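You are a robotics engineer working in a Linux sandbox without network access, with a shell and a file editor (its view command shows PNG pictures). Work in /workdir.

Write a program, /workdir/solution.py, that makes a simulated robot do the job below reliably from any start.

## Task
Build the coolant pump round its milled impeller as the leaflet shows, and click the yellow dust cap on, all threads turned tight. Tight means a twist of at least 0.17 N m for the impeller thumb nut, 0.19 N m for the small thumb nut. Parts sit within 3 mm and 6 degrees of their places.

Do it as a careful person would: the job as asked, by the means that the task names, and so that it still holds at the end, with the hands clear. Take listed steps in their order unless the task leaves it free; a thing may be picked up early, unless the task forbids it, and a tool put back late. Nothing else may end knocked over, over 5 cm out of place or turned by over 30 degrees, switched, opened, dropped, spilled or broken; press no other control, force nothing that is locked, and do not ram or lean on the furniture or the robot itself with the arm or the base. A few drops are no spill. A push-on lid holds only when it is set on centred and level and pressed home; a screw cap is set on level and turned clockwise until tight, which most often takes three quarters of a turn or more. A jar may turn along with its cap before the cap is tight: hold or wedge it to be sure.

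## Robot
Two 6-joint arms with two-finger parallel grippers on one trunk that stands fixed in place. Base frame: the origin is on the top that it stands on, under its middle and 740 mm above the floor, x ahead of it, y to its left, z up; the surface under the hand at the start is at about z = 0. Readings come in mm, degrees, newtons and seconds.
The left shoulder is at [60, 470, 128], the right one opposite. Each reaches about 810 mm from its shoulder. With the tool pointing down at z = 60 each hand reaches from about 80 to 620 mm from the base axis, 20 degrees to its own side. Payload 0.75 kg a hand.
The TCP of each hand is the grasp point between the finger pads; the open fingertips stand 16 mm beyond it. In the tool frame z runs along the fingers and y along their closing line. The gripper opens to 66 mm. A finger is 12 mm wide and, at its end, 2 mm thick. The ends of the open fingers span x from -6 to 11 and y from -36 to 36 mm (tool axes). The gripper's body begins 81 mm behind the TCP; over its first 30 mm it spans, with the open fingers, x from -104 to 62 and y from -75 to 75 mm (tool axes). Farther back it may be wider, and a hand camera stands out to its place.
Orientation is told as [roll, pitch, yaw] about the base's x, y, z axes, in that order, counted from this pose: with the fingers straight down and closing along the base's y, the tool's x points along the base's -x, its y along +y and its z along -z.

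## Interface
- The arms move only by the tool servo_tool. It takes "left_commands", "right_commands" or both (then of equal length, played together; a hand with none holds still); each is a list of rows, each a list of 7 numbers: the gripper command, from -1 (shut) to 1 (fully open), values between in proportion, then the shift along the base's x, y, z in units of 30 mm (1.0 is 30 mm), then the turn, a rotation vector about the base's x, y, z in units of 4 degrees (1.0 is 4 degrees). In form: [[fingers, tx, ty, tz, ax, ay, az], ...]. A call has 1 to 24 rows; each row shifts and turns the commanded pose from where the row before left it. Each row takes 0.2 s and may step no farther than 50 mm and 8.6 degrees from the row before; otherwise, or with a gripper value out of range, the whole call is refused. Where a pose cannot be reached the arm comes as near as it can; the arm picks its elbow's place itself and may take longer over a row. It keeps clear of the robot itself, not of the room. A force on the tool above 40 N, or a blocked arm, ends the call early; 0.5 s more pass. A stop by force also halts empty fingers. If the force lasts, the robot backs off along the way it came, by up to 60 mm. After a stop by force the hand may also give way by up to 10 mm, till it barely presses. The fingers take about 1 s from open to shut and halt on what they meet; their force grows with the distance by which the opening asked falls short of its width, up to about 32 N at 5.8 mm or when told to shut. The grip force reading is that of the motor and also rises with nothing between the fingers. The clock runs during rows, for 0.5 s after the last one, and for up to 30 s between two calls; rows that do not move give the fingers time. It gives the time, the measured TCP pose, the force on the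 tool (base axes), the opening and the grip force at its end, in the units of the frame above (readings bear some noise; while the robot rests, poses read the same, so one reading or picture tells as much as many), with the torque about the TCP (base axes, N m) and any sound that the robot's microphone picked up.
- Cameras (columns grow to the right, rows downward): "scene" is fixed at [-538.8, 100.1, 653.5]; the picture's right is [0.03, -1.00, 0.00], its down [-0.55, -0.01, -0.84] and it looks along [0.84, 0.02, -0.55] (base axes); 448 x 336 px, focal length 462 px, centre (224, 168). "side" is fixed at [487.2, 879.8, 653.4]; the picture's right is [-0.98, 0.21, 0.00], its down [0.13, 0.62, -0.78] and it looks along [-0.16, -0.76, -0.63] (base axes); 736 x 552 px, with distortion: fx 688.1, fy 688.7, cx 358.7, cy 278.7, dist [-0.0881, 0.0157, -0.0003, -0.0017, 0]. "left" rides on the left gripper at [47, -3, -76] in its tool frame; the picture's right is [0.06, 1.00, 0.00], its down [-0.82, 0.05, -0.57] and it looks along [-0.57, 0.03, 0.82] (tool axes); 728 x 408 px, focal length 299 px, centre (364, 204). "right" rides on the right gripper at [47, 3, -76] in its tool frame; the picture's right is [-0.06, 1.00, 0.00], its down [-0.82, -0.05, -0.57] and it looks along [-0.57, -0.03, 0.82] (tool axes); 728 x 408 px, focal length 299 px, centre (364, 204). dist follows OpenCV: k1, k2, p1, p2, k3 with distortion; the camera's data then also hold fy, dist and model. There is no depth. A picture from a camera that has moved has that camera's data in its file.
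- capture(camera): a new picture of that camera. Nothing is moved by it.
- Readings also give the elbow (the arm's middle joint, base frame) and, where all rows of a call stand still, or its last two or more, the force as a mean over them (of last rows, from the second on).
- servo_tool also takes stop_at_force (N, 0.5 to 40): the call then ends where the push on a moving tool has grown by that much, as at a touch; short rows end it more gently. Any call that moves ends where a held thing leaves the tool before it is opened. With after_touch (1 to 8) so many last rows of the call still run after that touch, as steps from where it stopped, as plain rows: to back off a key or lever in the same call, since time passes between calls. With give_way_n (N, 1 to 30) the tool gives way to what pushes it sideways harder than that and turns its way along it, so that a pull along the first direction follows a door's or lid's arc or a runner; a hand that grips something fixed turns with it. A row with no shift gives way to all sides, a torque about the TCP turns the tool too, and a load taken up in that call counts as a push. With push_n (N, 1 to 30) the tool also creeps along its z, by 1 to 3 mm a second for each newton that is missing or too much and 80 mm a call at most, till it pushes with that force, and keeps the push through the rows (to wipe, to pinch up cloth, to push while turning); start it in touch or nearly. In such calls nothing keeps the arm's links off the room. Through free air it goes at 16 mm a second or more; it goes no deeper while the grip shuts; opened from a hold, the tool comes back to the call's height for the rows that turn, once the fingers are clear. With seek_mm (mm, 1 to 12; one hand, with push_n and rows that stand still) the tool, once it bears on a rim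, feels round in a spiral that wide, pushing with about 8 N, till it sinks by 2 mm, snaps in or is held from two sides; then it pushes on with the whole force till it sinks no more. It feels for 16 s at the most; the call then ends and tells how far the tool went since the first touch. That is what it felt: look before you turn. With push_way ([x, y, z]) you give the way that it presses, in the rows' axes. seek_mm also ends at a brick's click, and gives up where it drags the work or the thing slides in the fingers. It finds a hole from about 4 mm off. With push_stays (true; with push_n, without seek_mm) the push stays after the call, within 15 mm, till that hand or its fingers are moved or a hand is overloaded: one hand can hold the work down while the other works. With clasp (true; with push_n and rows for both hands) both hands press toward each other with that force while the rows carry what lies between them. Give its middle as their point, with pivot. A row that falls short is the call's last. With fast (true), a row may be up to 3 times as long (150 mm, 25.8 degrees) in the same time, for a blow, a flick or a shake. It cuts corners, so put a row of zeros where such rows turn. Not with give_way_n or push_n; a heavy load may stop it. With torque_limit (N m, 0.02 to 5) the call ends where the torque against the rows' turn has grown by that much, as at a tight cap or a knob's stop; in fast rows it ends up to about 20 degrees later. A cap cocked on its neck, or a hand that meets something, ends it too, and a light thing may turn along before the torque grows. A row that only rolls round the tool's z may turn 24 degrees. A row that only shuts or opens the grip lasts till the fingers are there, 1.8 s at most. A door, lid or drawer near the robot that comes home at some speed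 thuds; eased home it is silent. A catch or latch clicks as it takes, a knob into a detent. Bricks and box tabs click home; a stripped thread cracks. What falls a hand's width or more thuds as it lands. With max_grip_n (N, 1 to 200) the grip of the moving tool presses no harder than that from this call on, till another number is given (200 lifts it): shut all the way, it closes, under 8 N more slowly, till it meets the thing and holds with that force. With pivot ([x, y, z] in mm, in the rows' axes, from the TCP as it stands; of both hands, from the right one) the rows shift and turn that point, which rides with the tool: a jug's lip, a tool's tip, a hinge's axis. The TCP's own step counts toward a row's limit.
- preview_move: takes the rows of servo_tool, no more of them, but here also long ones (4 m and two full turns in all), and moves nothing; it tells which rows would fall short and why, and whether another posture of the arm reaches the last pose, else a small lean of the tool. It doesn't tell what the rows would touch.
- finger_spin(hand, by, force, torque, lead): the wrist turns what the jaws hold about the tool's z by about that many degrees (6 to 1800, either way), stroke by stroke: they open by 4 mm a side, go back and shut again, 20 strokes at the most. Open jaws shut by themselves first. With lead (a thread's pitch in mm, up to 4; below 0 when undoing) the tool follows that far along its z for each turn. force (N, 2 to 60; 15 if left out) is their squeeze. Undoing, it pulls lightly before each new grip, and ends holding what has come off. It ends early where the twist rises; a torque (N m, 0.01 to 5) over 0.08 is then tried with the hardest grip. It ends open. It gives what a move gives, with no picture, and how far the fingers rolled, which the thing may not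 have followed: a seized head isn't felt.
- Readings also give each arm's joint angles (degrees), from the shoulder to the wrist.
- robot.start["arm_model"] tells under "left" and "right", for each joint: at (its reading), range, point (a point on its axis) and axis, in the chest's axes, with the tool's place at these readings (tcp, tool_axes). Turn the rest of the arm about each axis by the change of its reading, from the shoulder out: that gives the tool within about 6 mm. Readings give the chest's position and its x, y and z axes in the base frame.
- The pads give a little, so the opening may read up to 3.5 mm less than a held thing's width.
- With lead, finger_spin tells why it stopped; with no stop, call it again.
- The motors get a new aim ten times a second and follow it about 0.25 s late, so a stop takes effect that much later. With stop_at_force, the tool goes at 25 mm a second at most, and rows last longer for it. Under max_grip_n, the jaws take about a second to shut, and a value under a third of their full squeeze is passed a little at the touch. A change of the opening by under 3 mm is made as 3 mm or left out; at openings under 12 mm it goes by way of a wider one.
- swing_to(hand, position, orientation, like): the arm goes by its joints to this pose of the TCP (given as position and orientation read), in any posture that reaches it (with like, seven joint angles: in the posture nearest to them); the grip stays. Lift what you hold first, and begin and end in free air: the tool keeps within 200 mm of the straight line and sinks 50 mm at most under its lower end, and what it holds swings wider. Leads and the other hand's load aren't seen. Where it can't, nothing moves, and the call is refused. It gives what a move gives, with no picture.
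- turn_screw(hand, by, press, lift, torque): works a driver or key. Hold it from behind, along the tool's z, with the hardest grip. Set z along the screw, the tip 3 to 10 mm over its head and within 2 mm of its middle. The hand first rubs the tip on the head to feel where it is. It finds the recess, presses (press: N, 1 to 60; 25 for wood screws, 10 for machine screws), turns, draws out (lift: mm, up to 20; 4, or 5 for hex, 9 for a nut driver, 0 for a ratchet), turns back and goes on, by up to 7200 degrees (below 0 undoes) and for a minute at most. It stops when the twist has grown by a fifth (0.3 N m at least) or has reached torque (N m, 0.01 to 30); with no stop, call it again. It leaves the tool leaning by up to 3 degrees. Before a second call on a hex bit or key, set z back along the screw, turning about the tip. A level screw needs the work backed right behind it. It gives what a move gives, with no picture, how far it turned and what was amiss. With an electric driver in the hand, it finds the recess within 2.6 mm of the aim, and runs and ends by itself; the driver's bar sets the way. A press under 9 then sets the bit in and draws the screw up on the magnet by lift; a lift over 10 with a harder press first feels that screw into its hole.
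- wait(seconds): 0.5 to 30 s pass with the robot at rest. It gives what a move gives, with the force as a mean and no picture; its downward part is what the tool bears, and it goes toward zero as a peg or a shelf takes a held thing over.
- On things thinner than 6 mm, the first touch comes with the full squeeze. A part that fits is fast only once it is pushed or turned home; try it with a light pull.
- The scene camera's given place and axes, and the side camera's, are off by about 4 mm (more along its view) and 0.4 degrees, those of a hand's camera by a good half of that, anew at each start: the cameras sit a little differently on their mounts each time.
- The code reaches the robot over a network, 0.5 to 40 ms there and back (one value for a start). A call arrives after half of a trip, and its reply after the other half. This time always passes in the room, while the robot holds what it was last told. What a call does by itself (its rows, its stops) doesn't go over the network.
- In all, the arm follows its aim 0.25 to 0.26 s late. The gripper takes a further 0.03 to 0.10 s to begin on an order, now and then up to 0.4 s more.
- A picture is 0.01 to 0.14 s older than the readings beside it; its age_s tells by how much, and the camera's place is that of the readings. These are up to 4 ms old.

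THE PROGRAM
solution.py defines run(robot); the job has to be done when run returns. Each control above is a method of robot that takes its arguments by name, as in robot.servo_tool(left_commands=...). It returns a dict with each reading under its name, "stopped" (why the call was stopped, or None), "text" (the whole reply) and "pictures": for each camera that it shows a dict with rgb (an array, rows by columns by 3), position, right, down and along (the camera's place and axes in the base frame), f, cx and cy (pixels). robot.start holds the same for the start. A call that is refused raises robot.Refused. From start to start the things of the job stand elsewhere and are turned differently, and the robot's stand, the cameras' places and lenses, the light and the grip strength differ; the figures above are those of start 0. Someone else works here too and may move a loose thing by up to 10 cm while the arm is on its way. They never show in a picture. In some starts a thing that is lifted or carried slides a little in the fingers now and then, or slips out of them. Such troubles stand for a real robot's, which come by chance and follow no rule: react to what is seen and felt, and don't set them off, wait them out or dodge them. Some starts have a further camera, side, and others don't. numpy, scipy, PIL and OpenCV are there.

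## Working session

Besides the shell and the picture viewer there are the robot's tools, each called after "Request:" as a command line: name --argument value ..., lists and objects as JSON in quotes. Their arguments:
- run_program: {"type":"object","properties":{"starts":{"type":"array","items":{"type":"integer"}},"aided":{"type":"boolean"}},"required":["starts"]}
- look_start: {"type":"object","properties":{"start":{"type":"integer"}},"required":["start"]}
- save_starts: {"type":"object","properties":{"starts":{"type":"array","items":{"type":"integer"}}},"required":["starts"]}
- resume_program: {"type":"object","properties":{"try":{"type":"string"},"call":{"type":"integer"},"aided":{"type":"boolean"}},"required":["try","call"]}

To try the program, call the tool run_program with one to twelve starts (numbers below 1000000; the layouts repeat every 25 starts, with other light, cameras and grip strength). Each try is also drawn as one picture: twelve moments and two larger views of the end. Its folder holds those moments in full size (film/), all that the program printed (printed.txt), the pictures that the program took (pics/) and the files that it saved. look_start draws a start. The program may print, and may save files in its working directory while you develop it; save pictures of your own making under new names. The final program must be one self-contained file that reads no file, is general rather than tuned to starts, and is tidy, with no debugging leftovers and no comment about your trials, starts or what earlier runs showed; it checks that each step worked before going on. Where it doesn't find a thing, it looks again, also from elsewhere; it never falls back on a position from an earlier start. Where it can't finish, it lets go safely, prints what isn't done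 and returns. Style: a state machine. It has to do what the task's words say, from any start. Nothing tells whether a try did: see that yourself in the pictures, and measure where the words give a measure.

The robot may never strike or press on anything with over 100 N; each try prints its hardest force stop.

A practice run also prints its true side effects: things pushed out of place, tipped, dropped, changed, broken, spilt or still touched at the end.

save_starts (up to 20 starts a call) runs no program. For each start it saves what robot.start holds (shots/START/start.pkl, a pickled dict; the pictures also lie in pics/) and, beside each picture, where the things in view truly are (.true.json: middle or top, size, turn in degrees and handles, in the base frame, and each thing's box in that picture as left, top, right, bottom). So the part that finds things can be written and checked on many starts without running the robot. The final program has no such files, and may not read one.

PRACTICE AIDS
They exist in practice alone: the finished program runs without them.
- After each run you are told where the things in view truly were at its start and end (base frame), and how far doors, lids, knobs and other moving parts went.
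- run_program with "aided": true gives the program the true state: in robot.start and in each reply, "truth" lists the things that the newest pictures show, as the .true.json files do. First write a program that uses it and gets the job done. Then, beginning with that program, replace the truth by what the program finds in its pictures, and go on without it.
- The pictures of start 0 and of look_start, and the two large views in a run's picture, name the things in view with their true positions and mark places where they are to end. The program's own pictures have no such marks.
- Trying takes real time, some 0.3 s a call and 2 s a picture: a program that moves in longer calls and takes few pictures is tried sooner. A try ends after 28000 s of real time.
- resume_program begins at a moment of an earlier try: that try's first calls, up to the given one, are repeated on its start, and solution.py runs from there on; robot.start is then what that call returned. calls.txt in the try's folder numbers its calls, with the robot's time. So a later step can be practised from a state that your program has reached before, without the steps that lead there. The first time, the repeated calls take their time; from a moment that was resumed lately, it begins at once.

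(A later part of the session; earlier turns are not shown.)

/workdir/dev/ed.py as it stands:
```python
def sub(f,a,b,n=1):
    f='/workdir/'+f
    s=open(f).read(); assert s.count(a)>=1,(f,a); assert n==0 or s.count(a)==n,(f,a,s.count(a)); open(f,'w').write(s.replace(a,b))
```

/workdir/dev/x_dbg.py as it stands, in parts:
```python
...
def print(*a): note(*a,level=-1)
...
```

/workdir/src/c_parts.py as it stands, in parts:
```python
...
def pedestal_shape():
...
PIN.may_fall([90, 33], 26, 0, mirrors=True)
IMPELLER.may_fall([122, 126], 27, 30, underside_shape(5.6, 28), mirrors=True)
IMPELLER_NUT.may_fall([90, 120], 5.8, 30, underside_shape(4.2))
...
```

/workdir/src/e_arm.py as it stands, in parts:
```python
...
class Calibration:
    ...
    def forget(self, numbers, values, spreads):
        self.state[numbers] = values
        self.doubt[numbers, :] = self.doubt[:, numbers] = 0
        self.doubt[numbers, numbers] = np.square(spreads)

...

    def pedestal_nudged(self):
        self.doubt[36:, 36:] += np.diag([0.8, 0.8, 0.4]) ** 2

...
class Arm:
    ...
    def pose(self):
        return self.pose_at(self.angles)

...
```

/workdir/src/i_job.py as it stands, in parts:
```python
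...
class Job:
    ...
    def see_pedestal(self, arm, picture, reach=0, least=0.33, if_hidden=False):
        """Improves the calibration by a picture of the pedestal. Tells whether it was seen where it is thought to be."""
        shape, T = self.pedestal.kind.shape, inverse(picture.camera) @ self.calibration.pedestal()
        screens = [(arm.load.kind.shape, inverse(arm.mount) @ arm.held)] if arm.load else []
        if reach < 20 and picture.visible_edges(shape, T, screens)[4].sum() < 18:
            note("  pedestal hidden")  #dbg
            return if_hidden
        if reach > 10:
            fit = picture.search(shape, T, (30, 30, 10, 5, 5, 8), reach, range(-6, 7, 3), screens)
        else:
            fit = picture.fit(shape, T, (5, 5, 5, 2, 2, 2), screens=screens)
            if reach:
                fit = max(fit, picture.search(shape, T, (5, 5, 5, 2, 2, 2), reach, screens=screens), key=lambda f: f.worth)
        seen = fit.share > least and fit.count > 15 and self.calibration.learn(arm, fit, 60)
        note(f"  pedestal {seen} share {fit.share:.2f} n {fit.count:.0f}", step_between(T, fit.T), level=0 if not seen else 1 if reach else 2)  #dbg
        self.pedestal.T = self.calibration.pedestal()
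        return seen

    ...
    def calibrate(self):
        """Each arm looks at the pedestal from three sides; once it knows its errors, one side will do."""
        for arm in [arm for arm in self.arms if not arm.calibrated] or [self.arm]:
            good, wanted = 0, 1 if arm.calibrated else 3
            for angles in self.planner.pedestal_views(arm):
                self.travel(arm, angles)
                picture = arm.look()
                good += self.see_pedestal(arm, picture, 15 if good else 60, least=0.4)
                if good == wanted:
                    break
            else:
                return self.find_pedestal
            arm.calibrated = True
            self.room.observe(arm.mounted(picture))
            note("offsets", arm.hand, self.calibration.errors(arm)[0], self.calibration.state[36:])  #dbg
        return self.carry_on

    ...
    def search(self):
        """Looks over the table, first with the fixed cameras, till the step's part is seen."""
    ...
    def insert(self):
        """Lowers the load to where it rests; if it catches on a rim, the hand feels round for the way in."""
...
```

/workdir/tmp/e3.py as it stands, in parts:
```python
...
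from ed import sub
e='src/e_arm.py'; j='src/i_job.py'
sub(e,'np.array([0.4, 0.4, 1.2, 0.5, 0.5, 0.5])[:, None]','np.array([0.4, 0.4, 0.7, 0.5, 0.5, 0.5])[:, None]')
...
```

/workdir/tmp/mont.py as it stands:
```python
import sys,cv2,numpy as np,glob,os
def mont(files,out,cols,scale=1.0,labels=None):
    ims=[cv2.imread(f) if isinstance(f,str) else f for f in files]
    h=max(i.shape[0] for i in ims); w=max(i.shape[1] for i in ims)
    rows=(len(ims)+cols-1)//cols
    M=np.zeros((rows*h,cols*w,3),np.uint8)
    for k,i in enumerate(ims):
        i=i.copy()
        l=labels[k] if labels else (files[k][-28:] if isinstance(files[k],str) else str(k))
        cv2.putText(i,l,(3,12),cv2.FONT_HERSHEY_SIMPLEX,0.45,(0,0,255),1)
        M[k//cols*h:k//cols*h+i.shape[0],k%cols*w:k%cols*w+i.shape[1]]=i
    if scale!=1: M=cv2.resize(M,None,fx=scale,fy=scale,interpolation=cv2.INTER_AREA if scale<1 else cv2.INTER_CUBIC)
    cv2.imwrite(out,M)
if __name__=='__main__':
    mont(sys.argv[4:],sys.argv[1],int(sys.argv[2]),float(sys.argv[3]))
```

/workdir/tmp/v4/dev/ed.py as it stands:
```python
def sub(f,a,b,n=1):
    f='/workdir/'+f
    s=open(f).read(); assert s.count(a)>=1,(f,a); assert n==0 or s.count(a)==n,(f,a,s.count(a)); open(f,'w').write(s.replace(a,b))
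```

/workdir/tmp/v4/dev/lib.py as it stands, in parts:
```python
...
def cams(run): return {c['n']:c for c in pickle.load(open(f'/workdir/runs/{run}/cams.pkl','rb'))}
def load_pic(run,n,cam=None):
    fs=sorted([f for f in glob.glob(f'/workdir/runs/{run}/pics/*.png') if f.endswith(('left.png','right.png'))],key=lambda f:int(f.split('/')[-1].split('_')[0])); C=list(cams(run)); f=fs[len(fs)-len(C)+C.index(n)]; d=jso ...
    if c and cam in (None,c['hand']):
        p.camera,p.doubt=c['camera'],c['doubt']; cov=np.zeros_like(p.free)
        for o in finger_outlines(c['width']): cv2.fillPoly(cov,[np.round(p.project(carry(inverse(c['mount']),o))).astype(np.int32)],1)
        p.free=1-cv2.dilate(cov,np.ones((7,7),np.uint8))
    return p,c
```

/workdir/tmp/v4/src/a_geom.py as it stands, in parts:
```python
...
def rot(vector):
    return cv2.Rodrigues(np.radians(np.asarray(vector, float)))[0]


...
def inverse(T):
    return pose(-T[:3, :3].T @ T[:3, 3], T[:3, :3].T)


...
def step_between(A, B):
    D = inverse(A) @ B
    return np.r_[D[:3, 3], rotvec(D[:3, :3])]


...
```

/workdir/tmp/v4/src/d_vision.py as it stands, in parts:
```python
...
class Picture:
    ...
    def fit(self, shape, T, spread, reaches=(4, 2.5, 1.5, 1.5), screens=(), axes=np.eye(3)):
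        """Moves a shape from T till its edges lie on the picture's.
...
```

View /workdir/tmp/o.png

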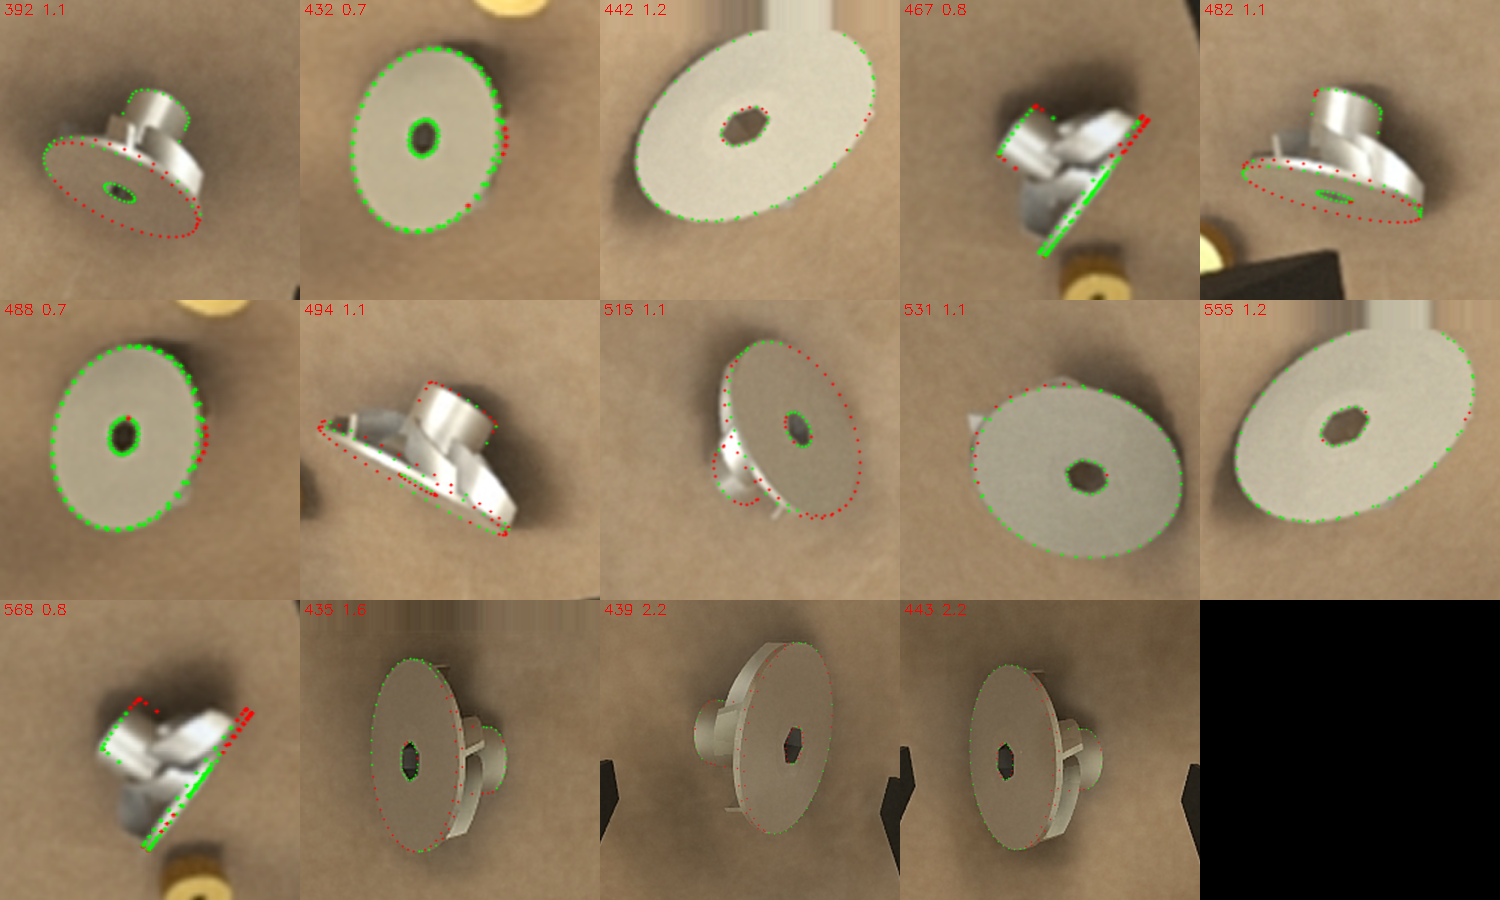

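```bash
cd /workdir; sed -i 's/IMPELLER.may_fall(\[122, 126\]/IMPELLER.may_fall([124]/' src/c_parts.py; cat > tmp/s6.py <<'E'
import sys,re,os; sys.path.insert(0,'/workdir/dev')
from lib import *
S=pedestal_shape()
def polish(p,f):
    best=f
    for r in ((10,6,4,2.5,1.5,1.5),):
        g=p.fit(S,best.T,(30,30,10,5,5,8),r); best=max(best,g,key=lambda f:f.worth)
    return best
for d in sorted(glob.glob('runs/033_*')+glob.glob('runs/026_*')):
    run=os.path.basename(d); C=cams(run); out=[]
    for hand in ('left','right'):
        n=[n for n,c in C.items() if c['hand']==hand][0]
        p,c=load_pic(run,n); T=inverse(p.camera)@c['ped']
        t0=time.time(); f=p.search(S,T,(30,30,10,5,5,8),60,range(-6,7,3)); t1=time.time(); g=polish(p,f)
        h=max((p.search(S,T@pose(axes=rot([a,b,0])),(30,30,10,5,5,8),60,range(-6,7,3),tries=1) for a,b in ((3,3),(-3,3),(3,-3),(-3,-3))),key=lambda f:f.worth)
        out.append(f'{hand} {f.share:.2f} {g.share:.2f} {h.share:.2f} {step_between(f.T,g.T).round(1)} {step_between(g.T,h.T).round(1)}')
    print(run,' | '.join(out),f'{t1-t0:.2f}')
E
python3 tmp/s6.py
```

```text
026_start300 left 0.79 0.79 0.79 [-0. -0.  0.  0.  0.  0.] [ 0.  0. -0.  0.  0.  0.] | right 0.87 0.87 0.86 [0. 0. 0. 0. 0. 0.] [ 0. -0.  0.  0. -0.  0.] 0.09
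026_start303 left 0.75 0.75 0.75 [0. 0. 0. 0. 0. 0.] [-0. -0. -0. -0.  0.  0.] | right 0.79 0.79 0.79 [0. 0. 0. 0. 0. 0.] [-0. -0. -0. -0.  0.  0.] 0.08
026_start305 left 0.80 0.80 0.58 [ 0. -0.  0. -0. -0. -0.] [-0.9  3.3 -4.4  3.4  1.  -0. ] | right 0.81 0.81 0.80 [0. 0. 0. 0. 0. 0.] [ 0.1  0.1  0.1  0.  -0.1  0. ] 0.09
026_start308 left 0.79 0.80 0.50 [-0.  -0.  -0.  -0.   0.1 -0. ] [-0.7 -1.9  2.6  1.2  0.3  0.2] | right 0.84 0.84 0.84 [0. 0. 0. 0. 0. 0.] [0. 0. 0. 0. 0. 0.] 0.09
026_start314 left 0.73 0.73 0.72 [0. 0. 0. 0. 0. 0.] [ 0.   0.  -0.1  0.   0.  -0. ] | right 0.83 0.83 0.83 [-0. -0. -0.  0.  0.  0.] [ 0.  0.  0.  0. -0. -0.] 0.08
026_start315 left 0.76 0.76 0.76 [0. 0. 0. 0. 0. 0.] [-0.  0. -0. -0.  0.  0.] | right 0.80 0.80 0.80 [ 0. -0.  0.  0. -0.  0.] [-0. -0. -0. -0.  0.  0.] 0.08
026_start318 left 0.80 0.80 0.81 [0. 0. 0. 0. 0. 0.] [-0.  0.  0.  0.  0.  0.] | right 0.86 0.86 0.86 [0. 0. 0. 0. 0. 0.] [-0.  0.  0. -0.  0.  0.] 0.10
026_start319 left 0.73 0.73 0.73 [-0.  0. -0.  0.  0. -0.] [ 0. -0.  0.  0. -0.  0.] | right 0.87 0.87 0.87 [0. 0. 0. 0. 0. 0.] [ 0.  0.  0.  0. -0. -0.] 0.10
026_start320 left 0.82 0.82 0.82 [0. 0. 0. 0. 0. 0.] [-0. -0.  0.  0. -0. -0.] | right 0.84 0.84 0.84 [0. 0. 0. 0. 0. 0.] [0. 0. 0. 0. 0. 0.] 0.09
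026_start321 left 0.80 0.80 0.80 [0. 0. 0. 0. 0. 0.] [ 0.  0. -0. -0.  0.  0.] | right 0.84 0.84 0.84 [0. 0. 0. 0. 0. 0.] [ 0.  0.  0.  0.  0. -0.] 0.08
026_start322 left 0.60 0.75 0.75 [-1.2  0.1 -0.8 -0.2  1.5  0.3] [ 0.  -0.   0.1  0.  -0.1 -0. ] | right 0.83 0.83 0.83 [ 0. -0. -0. -0. -0. -0.] [-0.  0. -0. -0.  0. -0.] 0.09
026_start324 left 0.81 0.81 0.81 [0. 0. 0. 0. 0. 0.] [-0.   0.   0.   0.1  0.   0. ] | right 0.73 0.73 0.73 [ 0. -0.  0. -0. -0.  0.] [-0.1  0.  -0.1 -0.  -0.   0. ] 0.09
033_start401 left 0.79 0.79 0.79 [0. 0. 0. 0. 0. 0.] [-0. -0. -0. -0.  0.  0.] | right 0.88 0.88 0.89 [0. 0. 0. 0. 0. 0.] [-0. -0.  0. -0.  0. -0.] 0.09
033_start402 left 0.81 0.81 0.81 [0. 0. 0. 0. 0. 0.] [-0.  0. -0.  0.  0.  0.] | right 0.88 0.88 0.88 [0. 0. 0. 0. 0. 0.] [0. 0. 0. 0. 0. 0.] 0.08
033_start404 left 0.76 0.76 0.76 [ 0. -0.  0. -0. -0. -0.] [-0. -0. -0. -0.  0. -0.] | right 0.80 0.80 0.80 [0. 0. 0. 0. 0. 0.] [-0.1 -0.  -0.  -0.   0.  -0. ] 0.08
033_start406 left 0.73 0.73 0.73 [ 0. -0.  0.  0. -0. -0.] [ 0. -0.  0. -0. -0. -0.] | right 0.87 0.87 0.87 [0. 0. 0. 0. 0. 0.] [ 0.  0.  0.  0. -0. -0.] 0.08
033_start407 left 0.74 0.75 0.75 [ 0.  -0.   0.1 -0.  -0.1  0. ] [ 0.  0. -0.  0. -0. -0.] | right 0.82 0.82 0.82 [0. 0. 0. 0. 0. 0.] [-0.  0. -0.  0.  0. -0.] 0.09
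033_start409 left 0.46 0.75 0.74 [ 2.5  0.3  3.5  1.2 -4.2 -0.3] [ 0.   0.1 -0.2  0.1  0.1 -0. ] | right 0.66 0.86 0.86 [-0.8  0.2 -0.8  0.5  0.2 -0.3] [-0. -0. -0. -0. -0.  0.] 0.08
033_start410 left 0.74 0.74 0.73 [0. 0. 0. 0. 0. 0.] [-0.   0.  -0.1  0.   0.1  0. ] | right 0.84 0.84 0.83 [0. 0. 0. 0. 0. 0.] [ 0. -0.  0. -0.  0.  0.] 0.10
033_start411 left 0.80 0.80 0.75 [0. 0. 0. 0. 0. 0.] [ 0.   0.1 -0.2  0.2  0.   0. ] | right 0.87 0.87 0.87 [0. 0. 0. 0. 0. 0.] [ 0.  0.  0. -0.  0.  0.] 0.08
033_start412 left 0.81 0.81 0.81 [0. 0. 0. 0. 0. 0.] [-0.  0. -0. -0.  0.  0.] | right 0.85 0.85 0.84 [0. 0. 0. 0. 0. 0.] [0. 0. 0. 0. 0. 0.] 0.08
033_start413 left 0.69 0.69 0.68 [0. 0. 0. 0. 0. 0.] [ 0.  -0.1 -0.3 -0.1  0.  -0. ] | right 0.85 0.85 0.85 [0. 0. 0. 0. 0. 0.] [0. 0. 0. 0. 0. 0.] 0.09
033_start416 left 0.76 0.76 0.77 [ 0.  0. -0. -0. -0.  0.] [-0. -0.  0.  0. -0. -0.] | right 0.73 0.73 0.73 [0. 0. 0. 0. 0. 0.] [ 0.1 -0.   0.1  0.  -0.  -0. ] 0.08
033_start417 left 0.79 0.79 0.79 [0. 0. 0. 0. 0. 0.] [ 0. -0.  0. -0. -0. -0.] | right 0.87 0.87 0.87 [0. 0. 0. 0. 0. 0.] [-0.1  0.  -0.1  0.   0.  -0. ] 0.09
```

```bash
cd /workdir; cat > tmp/e.py <<'E'
import sys; sys.path.insert(0,'/workdir/dev')
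from ed import sub
sub('src/i_job.py','''            fit = picture.search(shape, T, (30, 30, 10, 5, 5, 8), reach, range(-6, 7, 3), screens)
''','''            spread = (30, 30, 10, 5, 5, 8)
            fit = picture.search(shape, T, spread, reach, range(-6, 7, 3), screens)
            for _ in range(2):
                fit = max(fit, picture.fit(shape, fit.T, spread, (10, 6, 4, 2.5, 1.5, 1.5), screens), key=lambda f: f.worth)
''')
sub('src/i_job.py','''                if good == wanted:
                    break
            else:
                return self.find_pedestal
''','''                if good == wanted:
                    break
            else:
                self.calibration.arm_anew(arm)
                return self.find_pedestal
''')
sub('src/e_arm.py','''    def pedestal_nudged(self):''','''    def arm_anew(self, arm):
        self.forget(18 * arm.number + np.arange(18), 0, self.SPREAD)
        arm.calibrated = False

    def pedestal_nudged(self):''')
E
python3 tmp/e.py; for r in runs/033_*; do echo "## $r"; W=170 dev/lg $(basename $r) 0 | grep -v "== \(find\|approach\|pick\|align\|insert\|release\|check\|next_step\|screw\|carry_on\|calibrate\|set_up\|finish\)\|  plan\|CHECK\|truth\|offsets\|leaflet\|^left_\|^right_\|^time" | head -22; done 2>&1 | grep -v "^$" | head -230
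```

```text
## runs/033_start401
[31] == search shaft seal t=0
[58]   load share 0.48 [-0.   0.  -0.3  0.1  0.1 -0. ] w 26.70
[416]   load share 0.76 [ 0.   0.1 -5.8  0.1  0.1 -0.2] w 33.40
[542] SOUND ['heard: thud']
[542]   stopped: stopped in row 6 (left hand): the held thing left the tool; the commanded pose is now the measured one
[542] Trouble: the small thumb nut has slipped out of the fingers
[542] == recover small thumb nut t=618
[566]   load share 0.81 [-0.   0.4 -1.6  2.9  0.3 -0.2] w 23.10
[636] == search small thumb nut t=0
[765] SOUND ['heard: snap']
[771] The pump is built.
## runs/033_start402
[83] == search bronze spacer t=0
[166] == back_off dowel pin t=0
[179] == back_off dowel pin t=0
[481]   preview left hand would fall short: row 2 (row 2: the arm would meet the robot's body; short by 26.0 mm and 0.0 degrees; another posture of the arm reaches the la
[693] == back_off small thumb nut t=0
[706] == back_off small thumb nut t=0
[799]   load share 0.74 [ 0.3  0.2 -4.1 -5.1 -0.   0.8] w 40.00
[817] SOUND ['heard: snap']
[823] The pump is built.
## runs/033_start404
[38]   preview left hand would fall short: row 2 (row 2: the arm would meet the robot's body; short by 35.0 mm and 1.0 degrees; another posture of the arm reaches the las
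[42]   preview left hand would fall short: row 2 (row 2: the arm would meet the robot's body; short by 4.0 mm and 0.0 degrees; another posture of the arm reaches the last
[91] == search bronze spacer t=0
[157]   load share 0.00 [ 0.  0. -0.  0. -0.  0.] w 6.80
[199]   load share 0.00 [-0. -0.  0.  0. -0.  0.] w 6.80
[484] == back_off small thumb nut t=0
[784] == press dust cap t=918
[784]   cap rests [ 1.1  2.9 -4.8]
[802] SOUND ['heard: snap']
[808] The pump is built.
## runs/033_start406
[31] == search shaft seal t=0
[52]   load share 0.46 [ 0.1 -0.1 -0.2 -0.   0.1  0. ] w 26.90
[148]   load share 0.00 [-0.  0.  0.  0.  0. -0.] w 6.70
[187]   load share 0.00 [-0. -0.  0. -0.  0. -0.] w 6.70
[484] == set_down small thumb nut t=0
[494]   set down at [106.6 -44.4   0.4] tilt 0.28 lean 0.53 [-84.6  39.2  70.   -2.6  70.2  -5.6] 13.20
[620] == back_off small thumb nut t=0
[728]   sought [ 0.7 -0.4  6.9] [0.2, 3.3, 1.8] ["right joints allow a turn about the tool's z of: [240.0, -100.0]", 'the right tool went since the first touch: [0.1, -1.
[824] SOUND ['heard: snap']
[831] The pump is built.
## runs/033_start407
[31] == search shaft seal t=0
[67] == back_off shaft seal t=0
[129] == back_off bronze spacer t=0
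[142] == back_off bronze spacer t=0
[187]   load share 0.00 [ 0.  0. -0.  0.  0. -0.] w 6.60
[202] == back_off dowel pin t=0
[434] == back_off casing t=0
[548] == set_down small thumb nut t=0
[557]   set down at [135.8 -15.3   0.9] tilt 0.10 lean 0.73 [80.8 28.6 89.  -0.3 62.8  3.8] 12.00
[672] == set_down small thumb nut t=0
[680]   set down at [137.1 -14.2   0.8] tilt 0.21 lean 1.11 [80.7 29.2 88.3 -0.4 63.3  4.3] 13.20
[913] SOUND ['heard: snap']
[920] The pump is built.
## runs/033_start409
[18]   pedestal False share 0.79 n 168 [ 0.1  1.2  5.3  0.6 -2.7 -0.1]
[21]   pedestal False share 0.79 n 168 [ 3.2  0.8  6.1  0.2 -2.7 -0.4]
[24]   pedestal False share 0.71 n 162 [ 4.3 -0.5  2.3 -0.1 -2.8 -0.3]
[27]   pedestal False share 0.76 n 170 [ 4.9  0.3  3.6 -0.1 -2.5 -0.5]
[34]   pedestal False share 0.40 n 168 [  4.4 -11.4  -2.8   0.6  -0.9   0.1]
[37]   pedestal False share 0.75 n 162 [  6.7 -12.1   1.   -0.4  -2.7   0.1]
[41]   pedestal False share 0.81 n 163 [  4.8 -10.    5.3   0.8  -2.8  -0.1]
[44]   pedestal False share 0.76 n 166 [  7.8 -10.3   6.    0.4  -2.7  -0.3]
[47]   pedestal False share 0.71 n 169 [  9.3 -11.7   1.8  -0.1  -2.9  -0.4]
[50]   pedestal False share 0.73 n 171 [  9.7 -10.6   3.7   0.2  -2.4  -0.4]
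[57]   pedestal False share 0.75 n 161 [  7.1 -11.1   3.9   0.4  -2.6  -0.1]
[60]   pedestal False share 0.74 n 164 [  7.3 -12.    0.9  -0.3  -2.8  -0. ]
[64]   pedestal False share 0.80 n 162 [  5.1 -10.1   5.6   0.7  -2.7  -0.2]
[67]   pedestal False share 0.78 n 166 [  7.8 -10.5   5.5   0.4  -2.6  -0.5]
[73]   pedestal False share 0.73 n 171 [ 2.3  0.1  3.2 -0.  -2.3 -0.3]
[80]   pedestal False share 0.44 n 167 [  3.9 -11.6   2.9   1.1  -2.6  -0.9]
[83]   pedestal False share 0.75 n 161 [  5.2 -12.6   0.6  -0.4  -2.6   0.1]
[87]   pedestal False share 0.82 n 162 [  3.6 -10.7   5.3   0.5  -2.5  -0. ]
[90]   pedestal False share 0.79 n 166 [  5.9 -11.4   5.1   0.1  -2.4  -0.2]
[123] == search shaft seal t=0
[265]   load share 0.73 [-0.3 -1.4  1.2 -3.4  1.2  0.9] w 6.90
[300]   load share 0.00 [ 0. -0. -0.  0.  0.  0.] w 6.90
## runs/033_start410
[48]   load share 0.47 [-0.1  0.2 -0.2 -0.1  0.  -0. ] w 27.10
[85] == search bronze spacer t=0
[157]   load share 0.81 [ 2.   1.  -1.4 -0.4 -1.7  0.2] w 6.90
[200]   load share 0.83 [ 2.1  0.5 -1.  -0.6 -2.1  0.3] w 6.90
[259] == back_off impeller t=0
[272] == back_off impeller t=0
[286] == back_off impeller t=0
[330]   load share 0.42 [ 0.1 -0.   0.2 -0.1 -0.1  0. ] w 20.80
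[618] == set_down small thumb nut t=0
[626]   set down at [105.1  44.2   1.7] tilt 0.25 lean 1.11 [86.2 39.8 69.2 -1.9 70.9 10.3] 11.40
[842] SOUND ['heard: snap']
[848] The pump is built.
## runs/033_start411
[31] == search shaft seal t=0
[38] == search shaft seal t=0
[152]   load share 0.00 [ 0.  0. -0. -0. -0. -0.] w 6.70
[191]   load share 0.00 [ 0.  0. -0. -0.  0.  0.] w 6.70
[543] == set_down small thumb nut t=0
[553]   set down at [240.7 -28.6   1. ] tilt 0.19 lean 7.22 [68.5 27.  92.4 -1.3 54.  -6.9] 14.70
[667] == set_down small thumb nut t=0
[675]   set down at [240.3 -31.8   1. ] tilt 0.15 lean 0.61 [68.8 31.1 84.9 -2.4 65.1 -5.5] 11.20
[712]   sought [-0.   0.8  7. ] [-1.3, 2.9, -0.7] ["left joints allow a turn about the tool's z of: [230.0, -110.0]", 'the left tool went since the first touch: [-0.4, 0.
[804] == press dust cap t=919
[804]   cap rests [ 0.1 -0.8 -4.2]
[806] SOUND ['heard: snap']
[827] The pump is built.
## runs/033_start412
[154]   load share 0.00 [-0.  0.  0. -0.  0.  0.] w 6.80
[197]   load share 0.82 [ 1.7  1.4  0.5  1.9 -2.1  0.2] w 6.80
[200]   load share 0.88 [-2.5 -1.4 -1.2 -1.6  2.9 -0.5] w 6.80
[253] == back_off impeller t=0
[304] == set_down impeller thumb nut t=0
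[313]   set down at [134.8 -14.    0.1] tilt 0.16 lean 7.79 [ 80.7  24.6  97.7  -0.4  49.7 -12.6] 12.20
[621] == set_down small thumb nut t=0
[630]   set down at [136.5 -13.9   0.7] tilt 0.27 lean 1.44 [80.9 29.7 87.4 -1.6 63.7  3.7] 14.40
[859] SOUND ['heard: snap']
[866] The pump is built.
## runs/033_start413
[48]   load share 0.48 [ 0.2 -0.  -0.1 -0.  -0.  -0. ] w 27.00
[181]   load share 0.84 [-0.5 -3.   1.3 -2.4  0.3  0.7] w 6.80
[184]   load share 0.76 [ 0.6  2.2  0.6  4.2 -1.2 -1.4] w 6.80
[196] == back_off dowel pin t=0
[243]   load share 0.59 [ 0.2  0.1 -6.4  0.3  0.1 -0.9] w 18.30
[283]   load share 0.50 [ 0.2  0.1  0.4 -0.1 -0.2  0. ] w 20.50
[286] == set_down impeller thumb nut t=0
[295]   set down at [148.5 120.1  -0.6] tilt 0.16 lean 6.93 [-76.2   9.7 121.2   0.1  42.    1.3] 12.90
[312]   load share 0.50 [ 0.1 -0.1  0.3 -0.   0.   0. ] w 20.50
[461]   load share 0.82 [-0.1 -0.  -3.6 -0.   0.2 -1.8] w 34.40
[481]   pedestal False share 0.26 n 133 [ 0.8  2.2 -0.9  0.7 -0.4  0.5]
[481]   pedestal False share 0.26 n 133 [ 0.8  2.2 -0.9  0.7 -0.4  0.5]
[592] == set_down small thumb nut t=0
[601]   set down at [149.8 -29.4   1.1] tilt 0.12 lean 1.50 [78.8 27.3 91.2 -0.8 63.2 -0.8] 10.60
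[835] SOUND ['heard: snap']
[841] The pump is built.
## runs/033_start416
[194]   load share 0.72 [ 0.1 -1.9 -0.2 -2.3  0.1  0.9] w 6.60
[216] == search impeller t=0
[298]   load share 0.48 [ 0.2  0.1  0.2 -0.1 -0.1  0. ] w 20.50
[443]   load share 0.82 [-0.1  0.1 -3.2  0.2  0.2  3.6] w 34.30
[484]   load share 0.71 [ 0.1  0.3 -2.2  2.9  0.3 -0.1] w 23.10
[573] == set_down small thumb nut t=0
[582]   set down at [166.8  15.4   1.1] tilt 0.05 lean 0.64 [77.7 34.9 77.6 -1.1 67.7  4.9] 15.40
[695]   load share 0.73 [ 0.2 -0.2 -2.4  0.9  2.  -0.2] w 23.10
[814] SOUND ['heard: snap']
[821] The pump is built.
## runs/033_start417
[92] == search bronze spacer t=0
[203]   load share 0.00 [-0. -0. -0.  0.  0.  0.] w 6.60
[288] == set_down impeller thumb nut t=0
[297]   set down at [150.7 179.9  -0.5] tilt 0.45 lean 16.10 [-73.4  -3.4 140.7   2.5  28.2   0.6] 13.50
[495] == set_down small thumb nut t=0
[503]   set down at [105.9 -61.4   1.2] tilt 0.25 lean 2.32 [ 83.5  21.8 100.7   1.3  60.1  -4.2] 13.30
[616] == set_down small thumb nut t=0
[616]   route gap -2 ends [ 8.1 10. ]
[626]   set down at [104.  -60.6   1.3] tilt 0.04 lean 16.17 [82.7 30.4 87.3  3.4 78.7  8.8] 16.40
[736] == set_down small thumb nut t=0
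[744]   set down at [106.2 -59.4   0.9] tilt 0.25 lean 1.03 [ 83.6  21.3 101.3   0.9  58.7  -3.5] 11.60
[872] == press dust cap t=1002
[872]   cap rests [ 1.7 -1.1 -6.3]
[884] SOUND ['heard: snap']
[890] The pump is built.
```

```bash
cd /workdir; for r in 404 411 417; do echo "## $r"; W=170 dev/lg 033_start$r 2 | awk '/next_step dust cap/{f=1} f' | grep -v "pedestal True\|plan\|sees"; done
```

```text
## 404
[741] == next_step dust cap t=0
[741] == find dust cap t=0
[741] == approach dust cap t=0
[744]   pin share 0.15 n 22 scale 1.28
[744]   pin share 0.13 n 22 scale 1.28
[745] == pick dust cap t=0
[749]   spot share 0.88 [ 0.1  0.2 -0.1  0.2 -0.1  0. ]
[753]   at grasp [-0.1 -0.7 -0.2 -0.   0.4  0.4]
[755]   load share 0.81 [-0.   0.1  0.1  0.3 -0.1  0. ] w 40.50
[758]   load share 0.72 [ 0.   0.2 -0.   0.2 -0.1  0. ] w 40.50
[758] == align dust cap t=0
[758]   overview [ 79.8  79.2 117.  120.2 109.5 114.2  84.1  71.2]
[761]   load share 0.70 [ 0.  -0.  -0.2  0.2 -0.2  0. ] w 40.50
[764]   off 14 [-0.1  0.4  0. ] [ 0.2 -0.2 -0.3]
[766]   off 9 [-0.7 -0.3  0.8] [ 0.2 -0.2 -0.3]
[768]   load share 0.76 [-0.   0.2 -0.3  0.2 -0.1 -0. ] w 40.50
[768]   off 5 [-0.3 -0.5  1.4] [ 0.5 -0.3 -0.3]
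[770]   off 2 [-0.1 -0.3  1.1] [ 0.6 -0.3 -0.3]
[770] == insert dust cap t=0
[771]   lower 3 [-0.5 -0.1  9. ] [7.5, 17.7, 3.7]
[772]   lower 3 [-0.3 -0.4  8.5] [7.4, 16.6, 3.6]
[773]   lower 3 [-0.1  0.1  4.9] [6.9, 17.1, 3.2]
[774]   lower 3.00 [-0.4  0.1  3.5] [6.5, 16.9, 4.1]
[775]   lower 3.00 [0.4 0.2 2. ] [5.6, 15.9, 4.4]
[776]   lower 3.00 [0.5 0.1 1. ] [7.5, 17.4, 6.4]
[777]   lower 3.00 [0.7 0.2 1. ] [6.7, 16.3, 6.7]
[778]   lower 3.00 [1.1 0.2 0.9] [5.9, 13.9, 8.9]
[779]   lower 3.00 [1.6 0.1 1. ] [6.3, 14.5, 10.4]
[780]   lower 3.00 [1.7 0.1 0.8] [6.2, 12.3, 11.8]
[781]   lower 3.00 [ 2.  0. -1.] [5.9, 12.2, 11.7]
[782]   lower 3.00 [ 2.3  0.3 -1.8] [5.0, 12.6, 13.6]
[783]   lower 3.00 [ 2.6  0.4 -3.2] [4.5, 10.6, 13.1]
[784]   lower 3.00 [ 3.1  0.  -4.8] [4.6, 8.6, 12.5]
[784] == press dust cap t=918
[784]   cap rests [ 1.1  2.9 -4.8]
[790]   lower 3 [ 0.3 -0.3 18.9] [6.8, 17.6, 4.0]
[791]   lower 3 [-0.4 -0.2 14.6] [7.2, 16.6, 4.3]
[792]   lower 3 [-0.1  0.6 13.1] [6.8, 15.7, 3.1]
[793]   lower 3 [-0.7  0.6  9.6] [5.9, 17.4, 3.2]
[794]   lower 3 [ 0.2 -0.6  9.9] [4.5, 13.8, 3.8]
[795]   lower 3 [0.  0.2 7. ] [6.5, 13.6, 3.2]
[796]   lower 3 [-0.4  0.4  3.3] [6.7, 14.4, 3.3]
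[797]   lower 3 [0.5 0.4 3.2] [6.0, 14.7, 6.9]
[798]   lower 3 [0.7 0.4 3. ] [5.9, 14.5, 9.4]
[799]   lower 3 [0.8 0.4 2.9] [4.8, 12.2, 10.2]
[800]   lower 3 [0.9 0.4 2.9] [5.2, 11.4, 11.4]
[801]   lower 3 [1.  0.4 2.9] [3.9, 9.2, 12.7]
[802] SOUND ['heard: snap']
[802]   lower 3 [1.1 0.4 2.7] [3.2, 8.6, 12.5]
[802] == release dust cap t=934
[805] == check dust cap t=938
[806]  CHECK dust cap share 0.88 n 47 [-0.1  0.7  0.   0.6 -0.3 -0. ] seat 0.88 others 0.36
[806]    truth dust cap [  0.   0. 115.] [108.0, 121.0] tilt 0 ped [276.0, 50.0] -135.00
[806] == next_step  t=0
[806] == finish  t=0
[808] The pump is built.
## 411
[768] == next_step dust cap t=0
[768] == find dust cap t=0
[768] == approach dust cap t=0
[771]   pin share 0.18 n 22 scale 1.28
[771]   pin share 0.18 n 22 scale 1.28
[772] == pick dust cap t=0
[776]   spot share 0.85 [ 0.1  0.1 -0.1 -0.1  0.1  0. ]
[780]   at grasp [ 0.3 -0.   0.  -0.1 -0.  -0.2]
[782]   load share 0.82 [ 0.   0.1  0.  -0.1  0.1 -0. ] w 40.30
[785]   load share 0.84 [-0.  -0.   0.  -0.   0.1  0. ] w 40.30
[785] == align dust cap t=0
[785]   overview [123.2 138.2 156.6 147.4  98.2  90.1  99.   87.8]
[788]   load share 0.81 [-0.  -0.1 -0.2  0.  -0.   0. ] w 40.30
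[791]   off 14 [-0.5  0.  -0.6] [ 0.  -0.1 -0. ]
[793]   off 9 [-0.6  0.8  0.8] [-0.  -0.1  0. ]
[795]   load share 0.84 [ 0.  -0.1 -0.1 -0.3 -0.  -0. ] w 40.30
[795]   off 5 [1.6 0.8 0.4] [-0.3 -0.2  0. ]
[797]   off 2 [-0.6  0.7 -2.4] [-0.1 -0.1  0. ]
[797] == insert dust cap t=0
[798]   lower 3 [-0.4 -0.2  7.4] [3.1, -5.0, 5.9]
[799]   lower 3 [-0.3 -0.2  5.4] [1.9, -2.7, 5.5]
[800]   lower 3.00 [-0.2 -0.2  3.4] [2.7, -2.5, 5.3]
[801]   lower 3.00 [-0.1 -0.3  1.5] [3.4, -3.7, 7.9]
[802]   lower 3.00 [ 0.3 -0.5 -0.7] [4.7, -7.2, 13.7]
[803]   lower 3.00 [ 0.6 -0.5 -2.6] [3.6, -5.5, 13.1]
[804]   lower 3.00 [ 0.8 -0.4 -4.2] [3.2, -3.6, 13.1]
[804] == press dust cap t=919
[804]   cap rests [ 0.1 -0.8 -4.2]
[806] SOUND ['heard: snap']
[810]   lower 3 [-0.4  0.8 12.8] [1.9, -3.6, 6.2]
[811]   lower 3 [ 0.1 -0.2 10.9] [2.3, -2.0, 6.2]
[812]   lower 3 [ 0.1 -0.2  8.1] [1.7, -2.7, 6.1]
[813]   lower 3 [ 0.1 -0.5  4.9] [0.1, -0.8, 4.8]
[814]   lower 3 [-0.5 -0.2  2.4] [1.4, -2.7, 5.8]
[815]   lower 3 [ 0.  -0.2  1.5] [2.3, -4.5, 16.5]
[816]   lower 3.00 [-0.  -0.2  1.5] [3.0, -5.5, 18.0]
[817]   lower 3.00 [-0.  -0.2  1.5] [1.4, -3.1, 20.9]
[818]   lower 3.00 [ 0.1 -0.1  1.5] [1.0, -1.9, 23.1]
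[819]   lower 3.00 [ 0.  -0.1  1.5] [-0.2, 0.9, 27.8]
[820]   lower 3.00 [-0.  -0.1  1.5] [1.1, 0.0, 33.2]
[821]   lower 3.00 [-0.  -0.1  1.5] [-0.8, 0.8, 36.2]
[821] == release dust cap t=934
[824] == check dust cap t=939
[825]  CHECK dust cap share 0.86 n 49 [-0.6 -0.7  1.1 -1.1  0.  -0. ] seat 0.86 others 0.84
[825]    truth dust cap [  1.4  -0.  116. ] [109.0, 122.0] tilt 0 ped [276.0, 120.0] -135.00
[825] == next_step  t=0
[825] == finish  t=0
[827] The pump is built.
## 417
[835] == next_step dust cap t=0
[835] == find dust cap t=0
[835] == approach dust cap t=0
[838]   pin share 0.11 n 22 scale 1.18
[838]   pin share 0.14 n 22 scale 1.18
[839] == pick dust cap t=0
[843]   spot share 0.90 [-0.  -0.4  0.5 -0.1 -0.1 -0. ]
[847]   at grasp [ 0.1  0.   0.7  0.1 -0.3 -0.1]
[849]   load share 0.88 [ 0.   0.  -0.1 -0.2  0.  -0. ] w 40.30
[852]   load share 0.82 [ 0.   0.  -0.1  0.1  0.   0. ] w 40.30
[852] == align dust cap t=0
[852]   overview [116.4 136.1 155.4 142.8  97.2  86.5  99.9  88.1]
[855]   load share 0.79 [ 0.  -0.1 -0.3 -0.1 -0.1 -0. ] w 40.30
[858]   off 14 [ 0.  -0.4 -0.8] [-0.2  0.1  0.1]
[860]   off 9 [-0.4  0.   0. ] [-0.1  0.2  0.2]
[862]   load share 0.79 [ 0.  -0.1 -0.1 -0.2 -0.  -0. ] w 40.30
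[862]   off 5 [-0.1 -0.  -1.1] [-0.2  0.1  0.3]
[864]   off 2 [0.3 0.2 0.2] [-0.3  0.1  0.2]
[864] == insert dust cap t=0
[865]   lower 3 [0.3 0.4 8.8] [0.7, -2.4, 5.2]
[866]   lower 3 [-0.1  0.5  6.2] [1.6, -1.5, 4.6]
[867]   lower 3 [-0.   0.6  3.9] [1.0, -3.2, 5.7]
[868]   lower 3.00 [0.3 0.7 1.2] [2.2, -2.7, 8.3]
[869]   lower 3.00 [1.1 0.6 0.8] [2.4, -3.7, 12.1]
[870]   lower 3.00 [ 1.6  0.8 -1.1] [0.9, -4.6, 13.2]
[871]   lower 3.00 [ 1.9  0.9 -3.1] [2.0, -2.6, 11.9]
[872]   lower 3.00 [ 1.8  0.9 -6.3] [1.3, -3.0, 10.3]
[872] == press dust cap t=1002
[872]   cap rests [ 1.7 -1.1 -6.3]
[878]   lower 3 [-0.7 -0.7 10.4] [2.8, -3.4, 4.6]
[879]   lower 3 [-0.5 -0.6  9.2] [1.1, -3.8, 5.5]
[880]   lower 3 [0.6 0.1 7.5] [0.3, -1.6, 5.5]
[881]   lower 3 [-0.7  0.4  3.9] [2.3, -2.9, 5.2]
[882]   lower 3 [-0.5  0.5  1.9] [0.3, -2.5, 4.9]
[883]   lower 3.00 [-0.3  0.5  1.5] [2.4, -4.9, 14.6]
[884] SOUND ['heard: snap']
[884]   lower 3.00 [-0.6  0.2  0.7] [0.8, -4.5, 18.4]
[884] == release dust cap t=1014
[887] == check dust cap t=1018
[888]  CHECK dust cap share 0.81 n 48 [ 0.8 -0.5  0.4 -1.  -0.  -0. ] seat 0.81 others 0.81
[888]    truth dust cap [ -0.7   0.7 115. ] [108.0, 121.0] tilt 0 ped [276.0, 120.0] -135.00
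[888] == next_step  t=0
[888] == finish  t=0
[890] The pump is built.
```

```bash
cd /workdir; W=170 dev/lg 033_start410 2 | awk '/== align impeller t/{f=1} /== insert impeller t/{f=0} f'; W=170 dev/lg 033_start413 1 | awk '/\[47[0-9]\]/{f=1} /\[49[0-9]\]/{f=0} f'
```

```text
[247] == align impeller t=0
[247]   overview [ 63.4  63.9 113.2 103.8  63.7  50.4  70.4  48.6]
[250]   load share 0.61 [-0.   0.  -0.1  0.2  0.   0. ] w 18.20
[250]   pedestal True share 0.83 n 66 [-0.5  0.  -0.   0.   0.  -0.2]
[253]   off 14 [ 0.3 -1.1  1.3] [ 0.6  0.2 -0.3]
[255]   pedestal True share 0.78 n 78 [-0.  -0.1 -0.  -0.1 -0.1  0.2]
[255]   off 9 [-0.5  0.8 -0.6] [ 0.6  0.2 -0.4]
[257]   load share 0.66 [ 0.   0.  -0.1  0.1  0.   0. ] w 18.20
[257]   pedestal True share 0.75 n 83 [-0.3 -0.2 -0.3 -0.1 -0.  -0. ]
[257]   off 5 [-0.5 -2.   1.6] [ 0.5  0.2 -0.5]
[259]   pedestal True share 0.74 n 86 [ 0.   0.   0.2 -0.1 -0.1  0. ]
[259]   off 2 [-0.  -2.2  1.2] [ 0.4  0.1 -0.5]
[259] == back_off impeller t=0
[260] == align impeller t=265
[260]   overview [ 63.4  64.7 110.2 102.5  65.4  51.7  69.4  49.6]
[263]   load share 0.62 [ 0.1 -0.1 -0.1 -0.1 -0.1  0. ] w 18.20
[263]   pedestal True share 0.82 n 66 [ 0.5 -0.2  0.  -0.  -0.1  0. ]
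[266]   off 14 [ 0.  -0.4 -0.2] [ 0.2  0.2 -0.1]
[268]   pedestal True share 0.77 n 78 [-0.2 -0.3  0.2 -0.  -0.  -0.1]
[268]   off 9 [-0.   0.7  1.6] [0.1 0.1 0. ]
[270]   load share 0.67 [ 0.   0.   0.   0.  -0.   0.1] w 18.20
[270]   pedestal True share 0.76 n 82 [-0.1  0.1 -0.  -0.  -0.   0. ]
[270]   off 5 [ 0.6 -0.7  1.4] [-0.1 -0.1  0.1]
[272]   pedestal True share 0.77 n 82 [-0.3 -0.1 -0.1  0.   0.  -0. ]
[272]   off 2 [-1.5 -0.7 -2.2] [ 0.  -0.   0.1]
[272] == back_off impeller t=0
[274] == align impeller t=280
[274]   overview [ 63.4  64.7 111.2 102.8  65.4  51.4  69.9  49.6]
[277]   load share 0.61 [-0.  0. -0.  0. -0.  0.] w 18.20
[277]   pedestal True share 0.83 n 64 [ 0.1  0.2 -0.3  0.  -0.1 -0. ]
[280]   off 14 [-2.4 -0.5 -5.8] [ 1.   0.5 -0.2]
[282]   pedestal True share 0.77 n 81 [ 0.1 -0.2  0.1 -0.  -0.1  0. ]
[282]   off 9 [ 0.7  0.1 -2.1] [ 0.8  0.5 -0.2]
[284]   load share 0.65 [ 0.  -0.  -0.  -0.  -0.   0.1] w 18.20
[284]   pedestal True share 0.78 n 81 [-0.  -0.1  0.2 -0.1 -0.1  0. ]
[284]   off 5 [0.9 0.4 1.9] [ 0.8  0.4 -0.2]
[286]   pedestal True share 0.75 n 82 [-0.2  0.2  0.2  0.   0.  -0. ]
[286]   off 2 [ 2.2 -0.6  1.5] [ 0.6  0.3 -0.2]
[286] == back_off impeller t=0
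[287] == align impeller t=293
[287]   overview [ 63.4  64.7 112.2 103.8  64.4  50.4  69.9  49.6]
[290]   load share 0.62 [ 0.  -0.  -0.1  0.  -0.   0. ] w 18.20
[290]   pedestal True share 0.83 n 66 [ 0.2 -0.1 -0.1 -0.1 -0.1 -0. ]
[293]   off 14 [-1.1 -0.1 -1. ] [-0.1 -0.2 -0.1]
[295]   pedestal True share 0.77 n 78 [-0.1  0.1 -0.1  0.1 -0.   0. ]
[295]   off 9 [0.9 0.4 4. ] [-0.5 -0.4  0. ]
[297]   load share 0.69 [-0.   0.   0.   0.   0.1  0. ] w 18.20
[297]   pedestal True share 0.75 n 82 [-0.2 -0.3 -0.1 -0.1  0.1 -0. ]
[297]   off 5 [-0.7 -0.6 -0.1] [-0.3 -0.3 -0. ]
[299]   pedestal True share 0.74 n 83 [ 0.2 -0.1 -0.  -0.1  0.  -0. ]
[299]   off 2 [ 0.1 -0.6  1.2] [-0.6 -0.4  0. ]
[333] == align impeller thumb nut t=0
[333]   overview [112.  126.1  93.8  88.6 117.9  95.7  87.7  95.8]
[336]   load share 0.63 [ 0.1 -0.1  0.  -0.2 -0.2  0. ] w 20.80
[336]   pedestal True share 0.77 n 114 [ 0.7 -0.   0.2 -0.1  0.1  0.1]
[339]   off 14 [ 0.1 -0.2  0.2] [ 0.2 -0.1 -0.1]
[341]   pedestal True share 0.78 n 82 [-0.3  0.   0.3 -0.1  0.2  0. ]
[341]   off 9 [ 0.6 -0.6 -1.1] [ 0.1 -0.1 -0.1]
[343]   load share 0.58 [ 0.1 -0.  -0.  -0.  -0.1  0. ] w 20.80
[343]   pedestal True share 0.77 n 81 [-0.1 -0.2  0.2 -0.1  0.2  0. ]
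[343]   off 5 [-0.   0.3  0.3] [ 0.2 -0.2 -0.1]
[345]   pedestal True share 0.79 n 80 [-0.1 -0.2  0.2 -0.1  0.1  0.1]
[345]   off 2 [-0.   0.8 -0.1] [ 0.1 -0.2 -0.1]
[470]   off 2 [ 0.7 -0.5  0.4] [-0.3 -0.4  0.4]
[470] == insert inlet cover t=0
[477]   lower 3.00 [ 1.1  0.3 -0.1] [2.9, -4.2, 13.9]
[477] == release inlet cover t=522
[480] == check inlet cover t=527
[481]   pedestal False share 0.26 n 133 [ 0.8  2.2 -0.9  0.7 -0.4  0.5]
[481]   pedestal False share 0.26 n 133 [ 0.8  2.2 -0.9  0.7 -0.4  0.5]
[484]   pedestal True share 0.44 n 206 [ 0.5 -0.5  0.3 -0.5 -0.1 -0. ]
[484]  CHECK inlet cover share 0.85 n 101 [-0.8  0.3  0.2  0.1 -0.1  0. ] seat 0.85 others 0.82
[484]    truth inlet cover [ 1.4 12.7 99. ] [80.0, 118.0] tilt 0 ped [276.0, 50.0] -135.00
[484] == next_step small thumb nut t=0
[484] == find small thumb nut t=0
[484] == approach small thumb nut t=0
[484]  plan left lean 0 direct True cost 7 [-85.1  28.6  89.1   0.2  62.4 -37.7] [103.   10.1   0.9]
[487]   sees small-nut 103,8 0.75/1.9
[487]  plan left lean 0 direct True cost 3 [-85.1  29.   88.6   0.2  62.5 -37.7] [102.9   8.3  -0. ]
[488] == pick small thumb nut t=0
```

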